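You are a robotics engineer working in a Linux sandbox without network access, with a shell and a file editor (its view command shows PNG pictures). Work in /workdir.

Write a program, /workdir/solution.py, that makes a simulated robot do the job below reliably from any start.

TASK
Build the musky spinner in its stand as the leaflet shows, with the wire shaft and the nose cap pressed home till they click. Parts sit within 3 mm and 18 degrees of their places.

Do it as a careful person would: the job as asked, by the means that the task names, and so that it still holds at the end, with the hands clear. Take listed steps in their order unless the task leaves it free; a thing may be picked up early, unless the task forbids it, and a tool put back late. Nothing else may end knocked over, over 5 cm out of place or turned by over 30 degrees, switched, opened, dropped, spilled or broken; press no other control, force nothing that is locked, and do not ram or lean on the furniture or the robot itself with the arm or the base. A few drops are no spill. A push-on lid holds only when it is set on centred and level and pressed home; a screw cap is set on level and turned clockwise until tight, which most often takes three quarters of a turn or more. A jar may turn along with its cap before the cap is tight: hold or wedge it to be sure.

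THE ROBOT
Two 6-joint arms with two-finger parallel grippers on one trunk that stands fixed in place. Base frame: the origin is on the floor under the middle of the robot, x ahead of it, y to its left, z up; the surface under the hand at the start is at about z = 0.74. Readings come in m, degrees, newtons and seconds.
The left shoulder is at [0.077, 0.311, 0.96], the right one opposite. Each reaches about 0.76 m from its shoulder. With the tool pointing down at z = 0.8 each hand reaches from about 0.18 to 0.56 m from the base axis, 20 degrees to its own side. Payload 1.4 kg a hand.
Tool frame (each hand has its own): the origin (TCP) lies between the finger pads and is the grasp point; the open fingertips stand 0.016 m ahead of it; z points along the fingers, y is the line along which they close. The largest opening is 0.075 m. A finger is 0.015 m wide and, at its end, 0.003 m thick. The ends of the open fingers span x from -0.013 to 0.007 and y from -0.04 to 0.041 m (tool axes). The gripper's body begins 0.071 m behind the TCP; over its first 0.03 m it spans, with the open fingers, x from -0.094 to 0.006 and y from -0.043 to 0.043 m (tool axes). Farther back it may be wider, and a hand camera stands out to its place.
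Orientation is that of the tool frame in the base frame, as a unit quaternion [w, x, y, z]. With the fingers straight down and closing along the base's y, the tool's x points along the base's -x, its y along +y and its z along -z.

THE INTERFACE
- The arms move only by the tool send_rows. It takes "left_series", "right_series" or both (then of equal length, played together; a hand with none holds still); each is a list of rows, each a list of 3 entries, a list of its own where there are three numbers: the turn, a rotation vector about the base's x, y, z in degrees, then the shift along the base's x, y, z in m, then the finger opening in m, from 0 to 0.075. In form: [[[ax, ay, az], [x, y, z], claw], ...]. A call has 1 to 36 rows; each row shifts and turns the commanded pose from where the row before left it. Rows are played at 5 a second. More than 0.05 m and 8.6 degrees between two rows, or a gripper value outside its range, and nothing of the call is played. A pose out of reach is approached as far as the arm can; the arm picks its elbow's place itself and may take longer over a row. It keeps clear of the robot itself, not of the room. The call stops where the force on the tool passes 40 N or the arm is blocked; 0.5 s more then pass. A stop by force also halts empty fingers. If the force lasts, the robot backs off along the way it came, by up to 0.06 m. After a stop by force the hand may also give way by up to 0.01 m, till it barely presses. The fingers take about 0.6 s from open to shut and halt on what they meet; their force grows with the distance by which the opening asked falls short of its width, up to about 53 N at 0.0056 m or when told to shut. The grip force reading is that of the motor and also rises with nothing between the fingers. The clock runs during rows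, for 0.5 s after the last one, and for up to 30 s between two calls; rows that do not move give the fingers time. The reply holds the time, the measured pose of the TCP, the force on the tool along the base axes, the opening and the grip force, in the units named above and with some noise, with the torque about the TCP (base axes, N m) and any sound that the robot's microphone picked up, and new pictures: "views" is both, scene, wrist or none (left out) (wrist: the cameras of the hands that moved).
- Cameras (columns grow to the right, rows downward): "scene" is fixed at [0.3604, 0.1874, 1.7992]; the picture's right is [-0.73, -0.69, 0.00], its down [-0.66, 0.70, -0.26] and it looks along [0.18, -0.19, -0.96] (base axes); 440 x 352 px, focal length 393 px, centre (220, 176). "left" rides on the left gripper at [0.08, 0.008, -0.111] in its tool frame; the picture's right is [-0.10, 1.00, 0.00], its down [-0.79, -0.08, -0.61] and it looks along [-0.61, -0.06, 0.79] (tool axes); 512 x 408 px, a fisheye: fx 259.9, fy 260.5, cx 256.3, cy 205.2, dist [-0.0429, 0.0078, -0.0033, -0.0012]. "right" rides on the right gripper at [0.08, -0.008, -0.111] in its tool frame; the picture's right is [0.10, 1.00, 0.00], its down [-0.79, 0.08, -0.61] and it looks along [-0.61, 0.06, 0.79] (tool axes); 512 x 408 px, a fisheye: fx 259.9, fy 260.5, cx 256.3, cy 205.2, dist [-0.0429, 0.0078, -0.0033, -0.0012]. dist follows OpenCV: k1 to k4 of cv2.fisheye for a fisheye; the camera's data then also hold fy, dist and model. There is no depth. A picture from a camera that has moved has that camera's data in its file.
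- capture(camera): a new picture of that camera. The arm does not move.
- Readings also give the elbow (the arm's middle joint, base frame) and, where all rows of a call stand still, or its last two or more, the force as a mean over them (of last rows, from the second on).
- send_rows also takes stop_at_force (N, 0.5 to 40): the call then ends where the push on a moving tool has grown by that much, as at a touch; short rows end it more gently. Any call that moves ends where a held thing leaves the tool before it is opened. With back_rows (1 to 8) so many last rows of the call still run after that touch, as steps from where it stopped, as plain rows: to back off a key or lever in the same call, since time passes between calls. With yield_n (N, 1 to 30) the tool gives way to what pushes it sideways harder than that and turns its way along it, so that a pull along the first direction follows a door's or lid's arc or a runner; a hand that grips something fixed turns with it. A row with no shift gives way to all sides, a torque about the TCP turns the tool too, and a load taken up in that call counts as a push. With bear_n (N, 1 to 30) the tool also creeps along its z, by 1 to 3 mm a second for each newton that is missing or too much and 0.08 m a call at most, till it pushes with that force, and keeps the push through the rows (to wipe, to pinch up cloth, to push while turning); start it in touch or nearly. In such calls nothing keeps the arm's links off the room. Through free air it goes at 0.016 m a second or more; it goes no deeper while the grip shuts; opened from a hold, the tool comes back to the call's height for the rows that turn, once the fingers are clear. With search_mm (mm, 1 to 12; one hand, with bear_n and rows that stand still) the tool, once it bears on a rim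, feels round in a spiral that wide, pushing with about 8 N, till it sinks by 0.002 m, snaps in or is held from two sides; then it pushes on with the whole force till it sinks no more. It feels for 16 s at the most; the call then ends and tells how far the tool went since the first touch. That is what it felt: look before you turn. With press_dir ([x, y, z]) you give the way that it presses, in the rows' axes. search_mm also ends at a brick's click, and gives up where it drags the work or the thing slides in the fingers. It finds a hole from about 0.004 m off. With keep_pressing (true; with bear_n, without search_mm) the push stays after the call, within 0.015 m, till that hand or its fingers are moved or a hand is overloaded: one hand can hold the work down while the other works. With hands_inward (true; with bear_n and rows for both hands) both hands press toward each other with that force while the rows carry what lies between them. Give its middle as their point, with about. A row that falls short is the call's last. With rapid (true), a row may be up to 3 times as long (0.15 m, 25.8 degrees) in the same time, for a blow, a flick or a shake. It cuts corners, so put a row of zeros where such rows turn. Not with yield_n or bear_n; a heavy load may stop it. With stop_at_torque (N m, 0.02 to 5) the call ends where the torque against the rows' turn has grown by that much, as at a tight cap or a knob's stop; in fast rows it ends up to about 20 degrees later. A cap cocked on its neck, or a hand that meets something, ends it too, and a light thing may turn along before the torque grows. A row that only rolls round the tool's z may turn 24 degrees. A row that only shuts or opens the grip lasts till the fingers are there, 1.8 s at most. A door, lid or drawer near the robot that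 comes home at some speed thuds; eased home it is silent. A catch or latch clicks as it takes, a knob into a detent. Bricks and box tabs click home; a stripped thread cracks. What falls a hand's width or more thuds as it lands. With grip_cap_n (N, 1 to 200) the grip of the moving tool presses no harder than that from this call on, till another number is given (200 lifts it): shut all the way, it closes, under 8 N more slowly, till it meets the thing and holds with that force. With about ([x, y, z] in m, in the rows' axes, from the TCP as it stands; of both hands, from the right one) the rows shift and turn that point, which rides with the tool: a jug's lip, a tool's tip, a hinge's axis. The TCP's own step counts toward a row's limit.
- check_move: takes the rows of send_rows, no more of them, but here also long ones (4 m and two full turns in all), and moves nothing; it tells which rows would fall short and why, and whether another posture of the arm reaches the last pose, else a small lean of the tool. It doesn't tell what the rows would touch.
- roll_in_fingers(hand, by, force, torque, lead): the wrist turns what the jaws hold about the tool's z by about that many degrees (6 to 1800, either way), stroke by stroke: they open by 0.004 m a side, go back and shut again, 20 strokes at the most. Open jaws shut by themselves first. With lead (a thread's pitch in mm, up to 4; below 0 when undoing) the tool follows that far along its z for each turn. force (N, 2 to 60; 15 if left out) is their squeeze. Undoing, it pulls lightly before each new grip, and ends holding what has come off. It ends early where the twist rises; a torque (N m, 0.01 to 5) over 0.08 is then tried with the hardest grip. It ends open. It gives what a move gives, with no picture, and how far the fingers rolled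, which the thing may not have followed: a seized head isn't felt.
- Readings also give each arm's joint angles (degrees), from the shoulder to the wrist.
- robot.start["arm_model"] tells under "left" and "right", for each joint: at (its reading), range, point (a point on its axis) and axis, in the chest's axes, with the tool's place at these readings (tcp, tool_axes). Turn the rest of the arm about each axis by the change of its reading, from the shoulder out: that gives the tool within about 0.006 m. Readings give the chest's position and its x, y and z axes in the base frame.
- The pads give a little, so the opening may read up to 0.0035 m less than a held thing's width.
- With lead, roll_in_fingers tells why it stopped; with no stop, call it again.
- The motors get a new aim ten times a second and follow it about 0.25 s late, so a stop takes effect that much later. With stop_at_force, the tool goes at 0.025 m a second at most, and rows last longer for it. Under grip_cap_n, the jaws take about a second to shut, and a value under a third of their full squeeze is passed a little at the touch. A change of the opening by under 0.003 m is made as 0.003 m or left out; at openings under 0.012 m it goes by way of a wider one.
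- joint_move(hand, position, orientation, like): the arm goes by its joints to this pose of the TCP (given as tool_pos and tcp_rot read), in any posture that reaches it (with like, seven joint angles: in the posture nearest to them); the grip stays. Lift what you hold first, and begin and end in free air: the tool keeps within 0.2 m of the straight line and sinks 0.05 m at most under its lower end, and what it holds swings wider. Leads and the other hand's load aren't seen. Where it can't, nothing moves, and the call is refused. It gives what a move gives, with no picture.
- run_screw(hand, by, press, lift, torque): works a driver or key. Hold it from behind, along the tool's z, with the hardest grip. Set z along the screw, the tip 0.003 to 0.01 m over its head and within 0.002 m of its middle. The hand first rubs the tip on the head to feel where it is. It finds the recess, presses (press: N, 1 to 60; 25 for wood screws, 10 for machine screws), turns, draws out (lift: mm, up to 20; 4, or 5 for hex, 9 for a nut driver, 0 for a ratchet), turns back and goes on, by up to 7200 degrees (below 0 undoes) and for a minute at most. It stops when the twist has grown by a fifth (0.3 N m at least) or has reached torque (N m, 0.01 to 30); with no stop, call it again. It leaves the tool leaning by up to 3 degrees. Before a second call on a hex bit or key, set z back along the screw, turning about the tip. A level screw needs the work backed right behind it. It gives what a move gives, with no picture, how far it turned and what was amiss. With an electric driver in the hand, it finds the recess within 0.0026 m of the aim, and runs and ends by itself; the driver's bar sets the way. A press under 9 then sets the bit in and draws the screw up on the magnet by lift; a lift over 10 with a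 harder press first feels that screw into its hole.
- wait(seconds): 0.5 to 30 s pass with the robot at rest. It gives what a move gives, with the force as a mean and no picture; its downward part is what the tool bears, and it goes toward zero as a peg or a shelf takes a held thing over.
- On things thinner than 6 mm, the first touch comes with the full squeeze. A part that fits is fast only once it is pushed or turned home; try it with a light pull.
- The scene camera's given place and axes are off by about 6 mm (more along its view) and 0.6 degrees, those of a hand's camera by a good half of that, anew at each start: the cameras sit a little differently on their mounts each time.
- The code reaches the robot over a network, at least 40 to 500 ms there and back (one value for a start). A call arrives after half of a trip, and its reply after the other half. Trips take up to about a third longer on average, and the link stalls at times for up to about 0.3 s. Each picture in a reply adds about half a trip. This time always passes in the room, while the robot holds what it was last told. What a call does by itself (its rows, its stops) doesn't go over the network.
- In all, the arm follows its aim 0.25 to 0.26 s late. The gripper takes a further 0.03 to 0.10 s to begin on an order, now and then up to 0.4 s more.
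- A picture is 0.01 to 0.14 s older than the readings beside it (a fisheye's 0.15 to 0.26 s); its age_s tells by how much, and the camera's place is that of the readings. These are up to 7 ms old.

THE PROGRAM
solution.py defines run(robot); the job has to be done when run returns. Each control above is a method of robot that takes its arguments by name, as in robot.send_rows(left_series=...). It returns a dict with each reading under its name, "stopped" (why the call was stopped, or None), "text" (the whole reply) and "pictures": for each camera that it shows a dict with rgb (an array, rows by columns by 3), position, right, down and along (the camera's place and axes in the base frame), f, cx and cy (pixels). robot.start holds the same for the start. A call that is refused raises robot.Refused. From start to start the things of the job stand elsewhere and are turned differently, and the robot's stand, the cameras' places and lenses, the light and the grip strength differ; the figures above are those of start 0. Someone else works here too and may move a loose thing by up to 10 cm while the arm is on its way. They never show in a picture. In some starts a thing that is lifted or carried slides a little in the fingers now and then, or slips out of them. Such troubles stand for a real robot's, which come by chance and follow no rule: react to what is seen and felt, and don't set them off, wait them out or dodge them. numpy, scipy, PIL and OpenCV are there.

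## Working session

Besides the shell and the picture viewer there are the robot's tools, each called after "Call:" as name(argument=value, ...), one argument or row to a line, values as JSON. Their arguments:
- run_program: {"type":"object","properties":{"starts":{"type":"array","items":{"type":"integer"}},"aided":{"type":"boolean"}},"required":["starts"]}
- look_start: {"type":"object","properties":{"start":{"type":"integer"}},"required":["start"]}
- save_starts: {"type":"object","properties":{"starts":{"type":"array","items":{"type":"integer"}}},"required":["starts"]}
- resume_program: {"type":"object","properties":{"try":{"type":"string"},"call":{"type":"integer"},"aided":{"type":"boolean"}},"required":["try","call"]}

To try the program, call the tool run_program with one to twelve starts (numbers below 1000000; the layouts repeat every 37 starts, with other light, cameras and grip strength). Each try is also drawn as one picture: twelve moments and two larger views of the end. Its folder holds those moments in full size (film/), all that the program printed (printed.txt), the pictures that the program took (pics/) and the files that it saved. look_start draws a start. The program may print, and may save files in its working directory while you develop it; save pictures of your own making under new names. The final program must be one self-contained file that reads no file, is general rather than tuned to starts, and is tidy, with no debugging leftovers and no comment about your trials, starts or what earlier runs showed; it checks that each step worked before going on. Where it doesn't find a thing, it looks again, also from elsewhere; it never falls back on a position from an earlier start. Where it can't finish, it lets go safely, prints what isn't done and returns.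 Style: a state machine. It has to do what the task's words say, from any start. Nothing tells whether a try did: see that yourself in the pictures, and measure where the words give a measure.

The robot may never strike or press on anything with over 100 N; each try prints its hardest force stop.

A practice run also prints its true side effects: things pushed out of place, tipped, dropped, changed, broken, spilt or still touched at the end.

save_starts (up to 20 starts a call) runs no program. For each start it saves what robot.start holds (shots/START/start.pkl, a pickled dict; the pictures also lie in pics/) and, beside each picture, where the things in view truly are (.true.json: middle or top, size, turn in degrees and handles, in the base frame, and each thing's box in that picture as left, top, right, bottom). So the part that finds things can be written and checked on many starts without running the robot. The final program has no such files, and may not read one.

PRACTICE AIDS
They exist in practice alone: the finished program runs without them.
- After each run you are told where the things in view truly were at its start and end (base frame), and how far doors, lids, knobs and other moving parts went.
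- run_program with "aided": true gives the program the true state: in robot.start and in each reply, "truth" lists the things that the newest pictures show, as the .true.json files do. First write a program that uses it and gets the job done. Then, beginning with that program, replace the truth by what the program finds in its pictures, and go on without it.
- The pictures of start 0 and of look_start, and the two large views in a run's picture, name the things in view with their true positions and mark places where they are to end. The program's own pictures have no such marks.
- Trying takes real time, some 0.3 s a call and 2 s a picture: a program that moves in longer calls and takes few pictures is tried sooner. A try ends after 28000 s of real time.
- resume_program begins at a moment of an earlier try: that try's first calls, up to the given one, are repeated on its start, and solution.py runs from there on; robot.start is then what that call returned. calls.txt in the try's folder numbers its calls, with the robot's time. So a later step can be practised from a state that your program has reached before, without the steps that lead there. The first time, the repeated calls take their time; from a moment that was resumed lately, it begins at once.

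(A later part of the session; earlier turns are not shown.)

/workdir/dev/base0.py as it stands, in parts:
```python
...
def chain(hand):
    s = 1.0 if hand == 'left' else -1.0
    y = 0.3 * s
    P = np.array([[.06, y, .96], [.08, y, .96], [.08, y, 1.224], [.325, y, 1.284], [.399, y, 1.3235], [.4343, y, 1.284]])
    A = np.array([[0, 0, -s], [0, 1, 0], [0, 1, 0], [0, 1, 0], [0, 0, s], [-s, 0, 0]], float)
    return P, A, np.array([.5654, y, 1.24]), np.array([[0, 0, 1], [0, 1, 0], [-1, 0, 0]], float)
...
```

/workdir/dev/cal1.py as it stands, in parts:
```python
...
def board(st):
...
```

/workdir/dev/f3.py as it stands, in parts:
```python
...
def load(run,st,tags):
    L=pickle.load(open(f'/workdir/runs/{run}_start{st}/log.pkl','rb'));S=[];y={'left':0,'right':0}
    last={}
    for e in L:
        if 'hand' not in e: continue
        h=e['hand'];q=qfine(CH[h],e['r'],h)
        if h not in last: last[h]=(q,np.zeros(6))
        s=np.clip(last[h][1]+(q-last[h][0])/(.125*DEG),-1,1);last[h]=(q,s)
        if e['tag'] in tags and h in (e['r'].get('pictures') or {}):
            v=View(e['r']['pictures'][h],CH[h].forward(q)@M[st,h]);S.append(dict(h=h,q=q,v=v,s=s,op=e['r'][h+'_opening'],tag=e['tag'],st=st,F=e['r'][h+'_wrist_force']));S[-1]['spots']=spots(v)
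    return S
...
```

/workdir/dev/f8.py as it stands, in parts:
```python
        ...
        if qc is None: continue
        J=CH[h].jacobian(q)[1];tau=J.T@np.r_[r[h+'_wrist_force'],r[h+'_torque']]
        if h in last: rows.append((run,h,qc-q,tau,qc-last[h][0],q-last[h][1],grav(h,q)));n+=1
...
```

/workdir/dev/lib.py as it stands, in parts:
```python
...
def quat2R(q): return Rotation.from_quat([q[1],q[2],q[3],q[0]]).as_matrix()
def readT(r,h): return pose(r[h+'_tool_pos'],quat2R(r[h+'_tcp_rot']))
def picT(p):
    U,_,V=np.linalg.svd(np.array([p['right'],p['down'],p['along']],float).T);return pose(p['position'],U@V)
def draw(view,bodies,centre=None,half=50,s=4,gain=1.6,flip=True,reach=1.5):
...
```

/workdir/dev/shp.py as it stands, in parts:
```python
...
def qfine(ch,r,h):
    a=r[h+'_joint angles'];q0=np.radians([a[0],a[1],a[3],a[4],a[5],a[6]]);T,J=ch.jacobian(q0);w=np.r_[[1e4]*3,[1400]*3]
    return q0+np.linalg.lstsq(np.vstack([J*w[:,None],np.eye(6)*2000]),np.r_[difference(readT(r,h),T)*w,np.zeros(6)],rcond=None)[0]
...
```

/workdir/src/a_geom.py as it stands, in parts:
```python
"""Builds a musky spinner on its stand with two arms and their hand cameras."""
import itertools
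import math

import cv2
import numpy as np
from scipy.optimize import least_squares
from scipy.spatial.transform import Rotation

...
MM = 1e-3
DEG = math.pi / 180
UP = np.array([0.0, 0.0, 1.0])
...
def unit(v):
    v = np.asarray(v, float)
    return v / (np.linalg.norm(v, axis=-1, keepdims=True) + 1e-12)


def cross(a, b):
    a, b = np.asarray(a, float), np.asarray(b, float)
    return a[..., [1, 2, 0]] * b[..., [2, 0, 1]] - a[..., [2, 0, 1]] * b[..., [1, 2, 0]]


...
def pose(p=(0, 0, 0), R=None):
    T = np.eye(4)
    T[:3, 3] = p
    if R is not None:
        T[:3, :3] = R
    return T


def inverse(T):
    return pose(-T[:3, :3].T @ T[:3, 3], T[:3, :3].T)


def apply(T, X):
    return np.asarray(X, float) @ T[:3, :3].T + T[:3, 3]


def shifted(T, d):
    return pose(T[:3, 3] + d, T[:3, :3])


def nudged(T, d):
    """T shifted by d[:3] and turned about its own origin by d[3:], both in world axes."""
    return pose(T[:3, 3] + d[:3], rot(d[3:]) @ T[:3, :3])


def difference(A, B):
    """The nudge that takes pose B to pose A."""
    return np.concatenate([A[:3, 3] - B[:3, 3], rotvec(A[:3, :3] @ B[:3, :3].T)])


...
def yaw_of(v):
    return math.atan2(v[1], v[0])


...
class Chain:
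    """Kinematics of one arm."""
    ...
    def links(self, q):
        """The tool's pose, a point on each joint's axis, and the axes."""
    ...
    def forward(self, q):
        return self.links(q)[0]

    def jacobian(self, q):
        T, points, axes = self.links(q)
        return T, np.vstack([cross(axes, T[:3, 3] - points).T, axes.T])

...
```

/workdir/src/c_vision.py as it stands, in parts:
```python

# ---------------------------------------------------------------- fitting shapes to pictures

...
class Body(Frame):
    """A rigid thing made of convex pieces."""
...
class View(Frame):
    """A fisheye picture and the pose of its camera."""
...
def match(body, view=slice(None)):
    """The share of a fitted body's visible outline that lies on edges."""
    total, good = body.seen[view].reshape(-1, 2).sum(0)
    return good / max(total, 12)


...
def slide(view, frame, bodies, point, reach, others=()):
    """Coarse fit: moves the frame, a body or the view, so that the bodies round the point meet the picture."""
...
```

```bash
cd /workdir; df -h /workdir | tail -1; ls runs/010_start7/pics | head -4; python - <<'E'
s=open('src/a_geom.py').read()
s=s.replace("import itertools\nimport math\n","import functools\nimport heapq\nimport itertools\nimport math\n").replace("from scipy.optimize import least_squares\n","from scipy.spatial import ConvexHull\n")
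open('src/a_geom.py','w').write(s)
E
cat > src/b_shapes.py <<'E'


# ---------------------------------------------------------------- shapes (sizes in mm)

class Piece:
    """A convex solid given by points on it, or a wire or an edge given by points along it.

    A piece without a colour only hides others. zone tells which points of its outline can be trusted."""

    def __init__(self, points, colour, kind='solid', zone=None):
        self.points = np.asarray(points, float) * MM
        self.colour, self.kind, self.zone = colour, kind, zone
        self.bulge = 0.25 * np.ptp(self.points, axis=0).min()

    @functools.cached_property
    def skin(self):
        """Points a few millimetres apart all over the piece."""
        if self.kind != 'solid':
            return self.points
        step = np.clip(np.ptp(self.points, axis=0).max() / 8, 3 * MM, 12 * MM)
        cloud = []
        for a, b, c in self.points[ConvexHull(self.points).simplices]:
            n = int(2 * max(np.linalg.norm(b - a), np.linalg.norm(c - a), np.linalg.norm(c - b)) / step) + 1
            cloud += [a + (b - a) * i / n + (c - a) * j / n for i in range(n + 1) for j in range(n + 1 - i)]
        cloud = np.array(cloud)
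        cloud = cloud[np.argsort(-np.linalg.norm(cloud - cloud.mean(0), axis=1))]
        return cloud[np.unique(np.floor(cloud / step), axis=0, return_index=True)[1]]

    @functools.cached_property
    def faces(self):
        return np.unique(ConvexHull(self.points).equations.round(5), axis=0)

    def distance(self, X):
        """A lower bound of the distances of points from this solid."""
        return (self.faces[:, :3] @ X.T + self.faces[:, 3:]).max(0)


def turned(profile, colour, at=(0, 0), sides=24):
    """A solid of revolution about z; the profile lists (radius, height)."""
    a = np.arange(sides) * 2 * math.pi / sides
    grow = 2 / (1 + math.cos(math.pi / sides))
    rings = [np.column_stack([at[0] + grow * r * np.cos(a), at[1] + grow * r * np.sin(a), np.full(sides, z)])
             for r, z in profile]
    return Piece(np.vstack(rings), colour)


def box(x, y, z, colour):
    return Piece(list(itertools.product(x, y, z)), colour)


def near_tips(X):
    return X[:, 2] > -0.028


FINGER = [[(7, .2, 13.7), (-4.5, 0, 13.7), (7, 2.7, 13.7), (-4.4, 2.7, 13.7)],
          [(7.1, .3, -9.4), (-24.9, .6, -9.4), (6.4, 7.1, -9.4), (-24.7, 7.1, -9.4)],
          [(7.1, 2, -40), (-52.6, 2.8, -40), (7.5, 17.2, -40), (-52, 17.2, -40)],
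          [(7.5, 1, -68), (-80, 1, -68), (7.5, 30, -68), (-80, 30, -68), (7.5, 28, -54), (-60, 28, -54)]]
FINGER_PIECES = [Piece(a + b, None) for a, b in zip(FINGER, FINGER[1:])]
PALM = box((-94, 8), (-46, 46), (-102, -63), None)
HAND_PIECES = [PALM, box((-78, -10), (-34, 34), (-145, -102), None), box((-10, 80), (-13, 13), (-126, -110), None)]
PAD = np.array([2.0, 0.0, 8.2]) * MM


def gripper(opening):
    """The fingers and the palm in the tool's frame."""
    pieces = [PALM]
    for side, (k, piece) in itertools.product((1, -1), enumerate(FINGER_PIECES)):
        points = (piece.points + [0, opening / 2, 0]) * [1, side, 1] / MM
        pieces.append(Piece(points, 'black' if k < 2 else None, zone=near_tips))
    return pieces


def bead(colour):
    return [turned([(r, 6 + side * z) for r, z in ((3.8, 6), (5.6, 4), (6.5, 2), (6.8, 0)) for side in (1, -1)],
                   colour)]


def twin_spoon(length, width, colour):
    """A hub with its foot at the origin and two blades that hang from it in the xz plane."""
    pieces = [turned([(5.4, 0), (6, .6), (6, 15.4), (5.4, 16)], 'steel')]
    a, flare = np.arange(32)[:, None] * math.pi / 16, 34.2 * DEG
    for side in (1, -1):
        along = np.array([side * math.sin(flare), 0, -math.cos(flare)])
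        normal = np.array([side * math.cos(flare), 0, math.sin(flare)])
        rim = np.cos(a) * along * length / 2 + np.sin(a) * [0, width / 2, 0]
        middle = np.array([side * 8.1, 0, 2.2]) + along * length / 2
        pieces.append(Piece(np.vstack([middle + rim, middle + .7 * rim + .8 * normal,
                                       middle + .7 * rim - .8 * normal]), colour))
    return pieces


class Design:
    """What is known of a part before it is seen. Its origin is at its foot, z along its bore.

    pinch: the height at which it is gripped, and its width there. rests: its tilts at rest, in degrees."""

    def __init__(self, name, pieces, height, pinch, seat=None, rests=(0, 90), bladed=False):
        self.name, self.pieces, self.bladed = name, pieces, bladed
        self.height, self.pinch_height, self.width = height * MM, pinch[0] * MM, pinch[1] * MM
        self.seat = None if seat is None else np.array(seat) * MM
        self.rests = rests


WIRE_LENGTH = 200.5 * MM
STAND = Design('stand', [turned([(11.8, 16), (11.8, 61.3), (11.1, 62)], 'brass'),
                         turned([(54.4, 0), (54.4, 15), (53.4, 16)], 'black', sides=48)], 62, (50, 24), rests=(0,))
SHAFT = Design('wire shaft', [turned([(7.6, 0), (7.6, 10.5), (6.6, 11.5)], 'red'),
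                              turned([(4, -18.5), (4, 0)], 'steel'),
                              Piece([(0, 0, z) for z in np.linspace(14, WIRE_LENGTH / MM, 48)], 'steel', 'wire')],
               11.5, (9.5, 16), (90, 125, 24.5), rests=(88,))
SKIRT = Design('skirt', [turned([(7, 38), (7, 47.3), (6.3, 48)], 'black'),
                         turned([(14.5, 0), (16.6, 3), (15.4, 15), (12, 27), (7.6, 38)], 'orange')],
               48, (45.5, 14), rests=(0, 100))
BULLET = Design('bullet weight', [turned([(4.3, 0), (6.3, 3), (7.5, 7), (7.8, 11), (7.5, 15), (6.5, 19), (4.9, 22)],
                                         'purple')], 22, (11, 16), (-90, 130, 14))
BODY = Design('brass body', [turned([(4.1, 0), (5.6, 4), (6.7, 9), (7, 18), (6.6, 22), (4.9, 26)], 'brass')],
              26, (15, 14), (-70, 200, 14))
FIRST_RED = Design('first red bead', bead('red'), 12, (6.5, 14), (-100, -130, 14))
SECOND_RED = Design('second red bead', bead('red'), 12, (6.5, 14), (-30, -200, 14))
GREEN = Design('green bead', bead('green'), 12, (6.5, 14), (-100, -200, 14))
WHITE = Design('white bead', bead('white'), 12, (6.5, 14), (-30, -130, 14))
LARGE_SPOON = Design('large twin spoon', twin_spoon(46.3, 32.4, 'brass'), 16, (12, 12), rests=(0, 110), bladed=True)
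SMALL_SPOON = Design('small twin spoon', twin_spoon(34.1, 24.6, 'silver'), 16, (12, 12), rests=(104, 0), bladed=True)
NOSE = Design('nose cap', [turned([(6, 0), (6.7, .7), (6.9, 13.3), (4.2, 18.2)], 'black'),
                           turned([(3, 18.2), (4.5, 22), (2, 26)], None, sides=8)], 26, (8.5, 14), (-10, 140, 14))
LEAFLET = [SHAFT, SKIRT, BULLET, FIRST_RED, BODY, GREEN, LARGE_SPOON, WHITE, SECOND_RED, SMALL_SPOON, NOSE]

# The kit's board gives the frame of the work: its top's middle is the origin, x leads away from the robot.
BOARD = np.array([170, 280]) * MM
TABLE = -9 * MM
RIM = np.array([(-169.5, -279), (168, -279), (168, 279.5), (-169.5, 279.5)])
PEGS = ([turned([(4.3, 0), (4.3, 14)], 'wood', d.seat[:2] / MM) for d in LEAFLET[2:] if d.seat is not None]
        + [turned([(4.3, 0), (4.3, 37.7)], 'wood', (100, -100)), turned([(4.3, 0), (4.3, 45)], 'wood', (90, -210)),
           turned([(7.4, 0), (7.4, 7.5)], 'wood', (95, 223)), box((73, 107), (108, 142), (0, 24.5), 'wood')])
LABEL = np.array([(-163, -80, 0), (-138, -80, 0), (-138, 80, 0), (-163, 80, 0)]) * MM
# Room left for what stands beside and behind the board.
KEEP_OUT = [box((-200, 200), (297, 700), (-20, 75), None), box((-200, 200), (325, 700), (-20, 130), None),
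            box((-160, 160), (-700, -298), (-20, 56), None), box((240, 600), (-400, 400), (-20, 300), None)]


def ground(X):
    """The height of the board or the table under points."""
    return np.where((np.abs(np.asarray(X)[..., :2]) < BOARD).all(-1), 0.0, TABLE)


def board_edges(eye):
    """The top edges of the board that show against the table from there."""
    pieces = []
    for a, b in zip(RIM, np.roll(RIM, -1, 0)):
        if (eye[:2] / MM - a) @ [(b - a)[1], -(b - a)[0]] < 0:
            line = a + (b - a) * np.linspace(0.02, 0.98, 20)[:, None]
            pieces.append(Piece(np.column_stack([line, np.zeros(20)]), 'board', 'edge'))
    return pieces
E
cat > src/d_hand.py <<'E'


# ---------------------------------------------------------------- one arm

class Trouble(Exception):
    """A step did not work out; the state machine decides what to try next."""


class Hand:
    """An arm with its gripper and camera. Poses are true ones, in the frame of the board."""
    # Errors between readings and truth: joint zeros, place of the shoulder, tool, sag, gear play.
    USUAL = np.concatenate([np.zeros(10), [-0.7 * DEG], np.zeros(7), np.radians([.04, .05, .25, -.11, -.03, -.035])])
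    SPREAD = np.concatenate([np.radians([4, 1, 1, 3, 3, 3]), [.04, .04, .003], np.radians([.5, .5, .01]),
                             [.0007] * 3, np.radians([.15] * 3), np.radians([.02, .03, .15, .03, .02, .02])])
    PLAY = 0.125 * DEG
    FRICTION = np.radians([.2, .25, .25, .2, .25, .25])
    STIFFNESS = np.array([80.0, 80.0, 80.0, 40.0, 10.0, 10.0])

    def __init__(self, robot, name):
        self.robot, self.name = robot, name
        self.side = 1 if name == 'left' else -1
        self.chain = Chain(self.side)
        self.origin = np.zeros(3)
        self.errors = self.USUAL.copy()
        self.q, self.play, self.load = None, np.zeros(6), np.zeros(6)
        self.read(robot.start)
        self.aim, self.claw = self.q.copy(), 0.075
        self.mount = inverse(self.chain.forward(self.q)) @ self.camera_as_read(robot.start['pictures'][name])
        self.held = None

    @staticmethod
    def camera_as_read(picture):
        U, _, V = np.linalg.svd(np.array([picture['right'], picture['down'], picture['along']], float).T)
        return pose(picture['position'], U @ V)

    def read(self, reply):
        """Takes the joint angles from a reply, sharpened by the finer readings of the tool's pose."""
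        w, x, y, z = reply[self.name + '_tcp_rot']
        tool = pose(reply[self.name + '_tool_pos'], Rotation.from_quat([x, y, z, w]).as_matrix())
        q = np.radians(np.delete(reply[self.name + '_joint angles'], 2))
        T, J = self.chain.jacobian(q)
        weight = np.repeat([5.0, 0.7], 3)
        q = q + np.linalg.lstsq(np.vstack([J * weight[:, None], np.eye(6)]),
                                np.append(difference(tool, T) * weight, np.zeros(6)), rcond=None)[0]
        self.pass_through(q)
        self.opening = reply[self.name + '_opening']
        self.force = np.array(reply[self.name + '_wrist_force'])

    def pass_through(self, q):
        if self.q is not None:
            self.play = np.clip(self.play + (q - self.q) / self.PLAY, -1, 1)
        self.q = q

    # -- from readings to truth and back

    def bent(self, q, play, errors):
        """The true joint angles at these readings."""
        T, points, axes = self.chain.links(q)
        masses = np.array([1.5, 1.0, 0.45, 0.4, 0.6])
        centres = np.vstack([(points[1:5] + points[2:]) / 2, apply(T, [-0.04, 0, -0.09])])
        outward = cross(axes[1], UP)
        torque = [9.81 * masses[j - 1:] @ ((centres[j - 1:] - points[j]) @ outward) for j in (1, 2, 3)]
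        true = q + errors[:6]
        true[1:4] += errors[18:21] * torque
        true[[0, 4, 5]] += errors[21:] * play[[0, 4, 5]]
        return true

    def base(self, errors):
        shoulder = self.chain.points[0]
        return nudged(pose(shoulder - self.origin), errors[6:12]) @ pose(-shoulder)

    def tool_at(self, q, play=None, errors=None):
        errors = self.errors if errors is None else errors
        true = self.bent(q, self.play if play is None else play, errors)
        return self.base(errors) @ self.chain.forward(true) @ nudged(pose(), errors[12:18])

    @property
    def T(self):
        return self.tool_at(self.q)

    @property
    def shoulder(self):
        return apply(self.base(self.errors), self.chain.points[0])

    def bearing(self, point):
        return yaw_of(point - self.shoulder)

    def solve(self, T, near=None, slack=0.0):
        """The readings at which the tool is truly at T, or None."""
        goal = inverse(self.base(self.errors)) @ T @ inverse(nudged(pose(), self.errors[12:18]))
        true = self.chain.solve(goal, None if near is None else near + self.errors[:6], slack)
        if true is None:
            return None
        q = true - self.errors[:6]
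        q = q + true - self.bent(q, self.play, self.errors)
        room = 3 * DEG + slack
        return q if ((q > Chain.LOW - room) & (q < Chain.HIGH + room)).all() else None

    def calibrate(self, misses, rounds=3):
        """Fits the errors so that misses(errors), in standard deviations, become small."""
        for _ in range(rounds):
            r = misses(self.errors)
            J = np.array([misses(self.errors + 1e-3 * d) - r for d in np.diag(self.SPREAD)]).T / 1e-3
            x, dx = (self.errors - self.USUAL) / self.SPREAD, np.zeros(len(self.SPREAD))
            for k in range(5):
                w = 1 / (1 + ((r + J @ dx) / 2.5) ** 2) if k else np.ones(len(r))
                dx = -np.linalg.solve(J.T @ (J * w[:, None]) + np.eye(len(x)), J.T @ (w * r) + x)
            self.errors = self.errors + dx * self.SPREAD

    # -- moving

    def give(self, force, point=None):
        """How far the joints' aims have to lead for the tool to exert this force at a point."""
        T, J = self.chain.jacobian(self.q + self.errors[:6])
        lever = np.zeros(3) if point is None else point - self.T[:3, 3]
        return J.T @ np.append(force, cross(lever, force)) / self.STIFFNESS

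    def play_rows(self, aims, hold=0, picture=False, **options):
        """Leads the joints' aims through these angles, a row each, and reads where the arm has got to."""
        poses = [self.chain.forward(q) for q in [self.aim] + list(aims)]
        places = np.round([T[:3, 3] - poses[0][:3, 3] for T in poses], 4)
        rows = [[np.degrees(difference(b, a)[3:]).tolist(), step.tolist(), float(self.claw)]
                for a, b, step in zip(poses, poses[1:], np.diff(places, axis=0))]
        rows += [[[0, 0, 0], [0, 0, 0], float(self.claw)]] * hold
        for aim in aims[:-2]:
            self.pass_through(aim - self.load)
        for first in range(0, len(rows), 36):
            views = 'wrist' if picture and first + 36 >= len(rows) else 'none'
            reply = self.robot.send_rows(**{self.name + '_series': rows[first:first + 36]}, views=views, **options)
            if reply['stopped']:
                break
        self.read(reply)
        lag = (aims[-1] if len(aims) else self.aim) - self.load - self.q
        self.aim = self.q + self.load + np.clip(lag * (not reply['stopped']), -self.FRICTION, self.FRICTION)
        return reply

    def lead(self, path):
        """Aims that make the joints follow a path in spite of their friction."""
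        lag, last, aims = self.aim - self.load - self.q, self.q, []
        for q in path:
            lag = np.clip(lag + 4 * (q - last), -self.FRICTION, self.FRICTION)
            aims.append(q + lag + self.load)
            last = q
        return aims

    def follow(self, corners, speed=0.03, **options):
        """Goes through joint angles on straight lines of the joints, easing in and out of each."""
        path, last = [], self.q
        for q in corners:
            mid = self.chain.forward((last + q) / 2)
            span = np.abs(difference(self.chain.forward(q), mid)) + np.abs(difference(mid, self.chain.forward(last)))
            n = math.ceil(max(np.linalg.norm(span[:3]) / speed, np.linalg.norm(span[3:]) / (5 * DEG),
                              np.abs(q - last).max() / (6 * DEG), 0.5) + 1)
            s = np.arange(1, n + 1) / n
            path += [last + (q - last) * t for t in s - 0.25 * np.sin(2 * math.pi * s) / (2 * math.pi)]
            last = q
        return self.play_rows(self.lead(path), **options)

    def line(self, T, step):
        """Joint angles along the straight way of the tool to T."""
        start = self.T
        d = difference(T, start)
        n = math.ceil(max(np.linalg.norm(d[:3]) / step, np.linalg.norm(d[3:]) / (3 * DEG), 1e-3))
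        path = [self.q]
        for k in range(1, n + 1):
            path.append(self.solve(nudged(start, d * k / n), path[-1], slack=3 * DEG))
            if path[-1] is None:
                raise Trouble(f'the {self.name} arm cannot reach')
        return path[1:]

    def glide(self, T, step=0.006, **options):
        return self.play_rows(self.lead(self.line(T, step)), **options)

    def settle(self, T, point=PAD, within=0.5 * MM, tries=6):
        """Small moves till a point of the tool is where the pose T puts it."""
        for _ in range(tries):
            if np.linalg.norm(apply(self.T, point) - apply(T, point)) < within:
                return True
            self.glide(T)
        return False

    def grip(self, opening, force=200, **options):
        self.claw = float(np.clip(opening, 0, 0.075))
        return self.play_rows([], hold=3, grip_cap_n=force, **options)

    # -- seeing

    def view(self, reply=None):
        """The hand camera's picture from a reply, or a new one, at the pose that the readings give."""
        if reply is None or self.name not in reply['pictures']:
            reply = self.robot.capture(camera=self.name)
        view = View(reply['pictures'][self.name], self.T @ self.mount)
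        view.hand, view.q, view.play, view.tool = self, self.q, self.play, self.T
        view.own = [Body(gripper(self.opening), self.T, weight=0)]
        return view

    def find_mount(self):
        """Places the camera on the gripper by the outlines of the open fingers."""
        view = View(self.robot.capture(camera=self.name)['pictures'][self.name], self.mount, [.0025] * 3 + [.004] * 3)
        fingers = Body(gripper(self.opening), pose())
        slide(view, view, [fingers], np.zeros(3), 14)
        fit([view], [fingers], (6, 4, 3, 2, 1.5))
        if match(fingers) > 0.8:
            self.mount = view.T
        return match(fingers) > 0.8

    # -- room

    def bones(self, q):
        """The joints of the arm from the shoulder to the gripper, and the tool's pose."""
        T, points, _ = self.chain.links(q + self.errors[:6])
        base = self.base(self.errors)
        return apply(base, points[1:]), base @ T

    def camera_box(self):
        return apply(self.mount, [0, 0, -0.01])

    def hull(self, opening):
        """Points on the gripper and its camera, in the tool's frame."""
        finger = np.vstack([p.skin for p in FINGER_PIECES]) + [0, opening / 2, 0]
        ball = self.camera_box() + 0.018 * unit([d for d in itertools.product((-1, 0, 1), repeat=3) if any(d)])
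        return np.vstack([finger, finger * [1, -1, 1], ball] + [p.skin for p in HAND_PIECES])

    def cloud(self, q=None, opening=None):
        """Points on the whole arm, for the other one to keep clear of."""
        joints, T = self.bones(self.q if q is None else q)
        spine = np.vstack([np.linspace(a, b, 7) for a, b in zip(joints, joints[1:])])
        flesh = spine[:, None] + 0.045 * np.vstack([np.eye(3), -np.eye(3)])
        return np.vstack([flesh.reshape(-1, 3), apply(T, self.hull(self.opening if opening is None else opening))])


class Room:
    """Distances between one arm and a cloud of points, the ground and what stands round the board."""

    def __init__(self, hand, points, opening, cargo=None, floor=-1.0):
        self.hand, self.points, self.opening, self.cargo, self.floor = hand, points, opening, cargo, floor
        self.hull = hand.hull(opening)

    def of_tool(self, T):
        local = apply(inverse(T), self.points)
        local = local[(np.abs(local - [0, 0, -0.06]) < [0.14, 0.11, 0.125]).all(1)]
        gaps = [0.05]
        if len(local):
            folded = np.column_stack([local[:, 0], np.abs(local[:, 1]) - self.opening / 2, local[:, 2]])
            gaps += [piece.distance(folded).min() for piece in FINGER_PIECES]
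            gaps += [piece.distance(local).min() for piece in HAND_PIECES]
            gaps.append(np.linalg.norm(local - self.hand.camera_box(), axis=1).min() - 0.018)
        X = apply(T, self.hull)
        if self.cargo is not None:
            load = apply(T, self.cargo)
            near = self.points[((self.points > load.min(0) - 0.03) & (self.points < load.max(0) + 0.03)).all(1)]
            if len(near):
                gaps.append(cKDTree(load).query(near)[0].min() - 2 * MM)
            X = np.vstack([X, load])
        gaps.append((X[:, 2] - np.maximum(ground(X), self.floor)).min())
        return min(gaps + [zone.distance(X).min() for zone in KEEP_OUT])

    def of_arm(self, q):
        joints, T = self.hand.bones(q)
        gap = min(self.of_tool(T), joints[:, 2].min() - 0.05)
        high = self.points[self.points[:, 2] > joints[:, 2].min() - 0.09]
        if len(high):
            for a, b in zip(joints, joints[1:]):
                t = np.clip((high - a) @ (b - a) / ((b - a) @ (b - a)), 0, 1)
                gap = min(gap, np.linalg.norm(high - a - t[:, None] * (b - a), axis=1).min() - 0.045)
        return gap

    def passable(self, a, b, margins):
        """Whether the straight line of the joints from a to b keeps clear; margins hold at its ends."""
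        length = np.abs(b - a) @ [.55, .55, .45, .27, .2, .14]
        s = 0.0
        while s < length:
            needed = min(0.022, margins[0] + 0.1 * s, margins[1] + 0.1 * (length - s))
            gap = self.of_arm(a + (b - a) * s / length)
            if gap < needed:
                return False
            s += max(gap, 0.012)
        return True

    def route(self, goal):
        """Corners of a clear way of the joints to the goal, or None."""
        hand = self.hand
        nodes = [hand.q, goal]
        for q, (up, back) in itertools.product(nodes[:2], ((.04, 0), (.1, 0), (0, .06), (.06, .1), (.16, .12))):
            T = hand.tool_at(q)
            nodes.append(hand.solve(shifted(T, up * UP - back * unit((T[:3, 3] - hand.shoulder) * [1, 1, 0])), q))
        for swing, posture in itertools.product((-15, 10, 35), ((-5, 105, 45), (15, 70, 20))):
            nodes.append(np.radians([swing, *posture, 90, 0]))
        nodes = [q for q in nodes if q is not None]
        margins = [min(0.022, self.of_arm(q) - 2 * MM) for q in nodes]
        reach = np.array([.55, .55, .45, .27, .2, .14])
        queue, done = [(0.0, 0.0, [0])], set()
        while queue:
            _, cost, way = heapq.heappop(queue)
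            here = way[-1]
            if here in done or (len(way) > 1 and not self.passable(
                    nodes[way[-2]], nodes[here], (margins[way[-2]], margins[here]))):
                continue
            if here == 1:
                return [nodes[k] for k in way[1:]]
            done.add(here)
            for k in range(1, len(nodes)):
                if k not in done and (k == 1 or margins[k] > 0.012):
                    further = cost + np.linalg.norm((nodes[k] - nodes[here]) * reach) + 0.03
                    heapq.heappush(queue, (further + np.linalg.norm((goal - nodes[k]) * reach), further, way + [k]))
        return None
E
sed -i 's/from scipy.spatial import ConvexHull/from scipy.spatial import ConvexHull, cKDTree/' src/a_geom.py
```

```text
/dev/vda        252G  2.1G   80G   3% /
000_left.json
000_left.png
000_right.json
000_right.png
```

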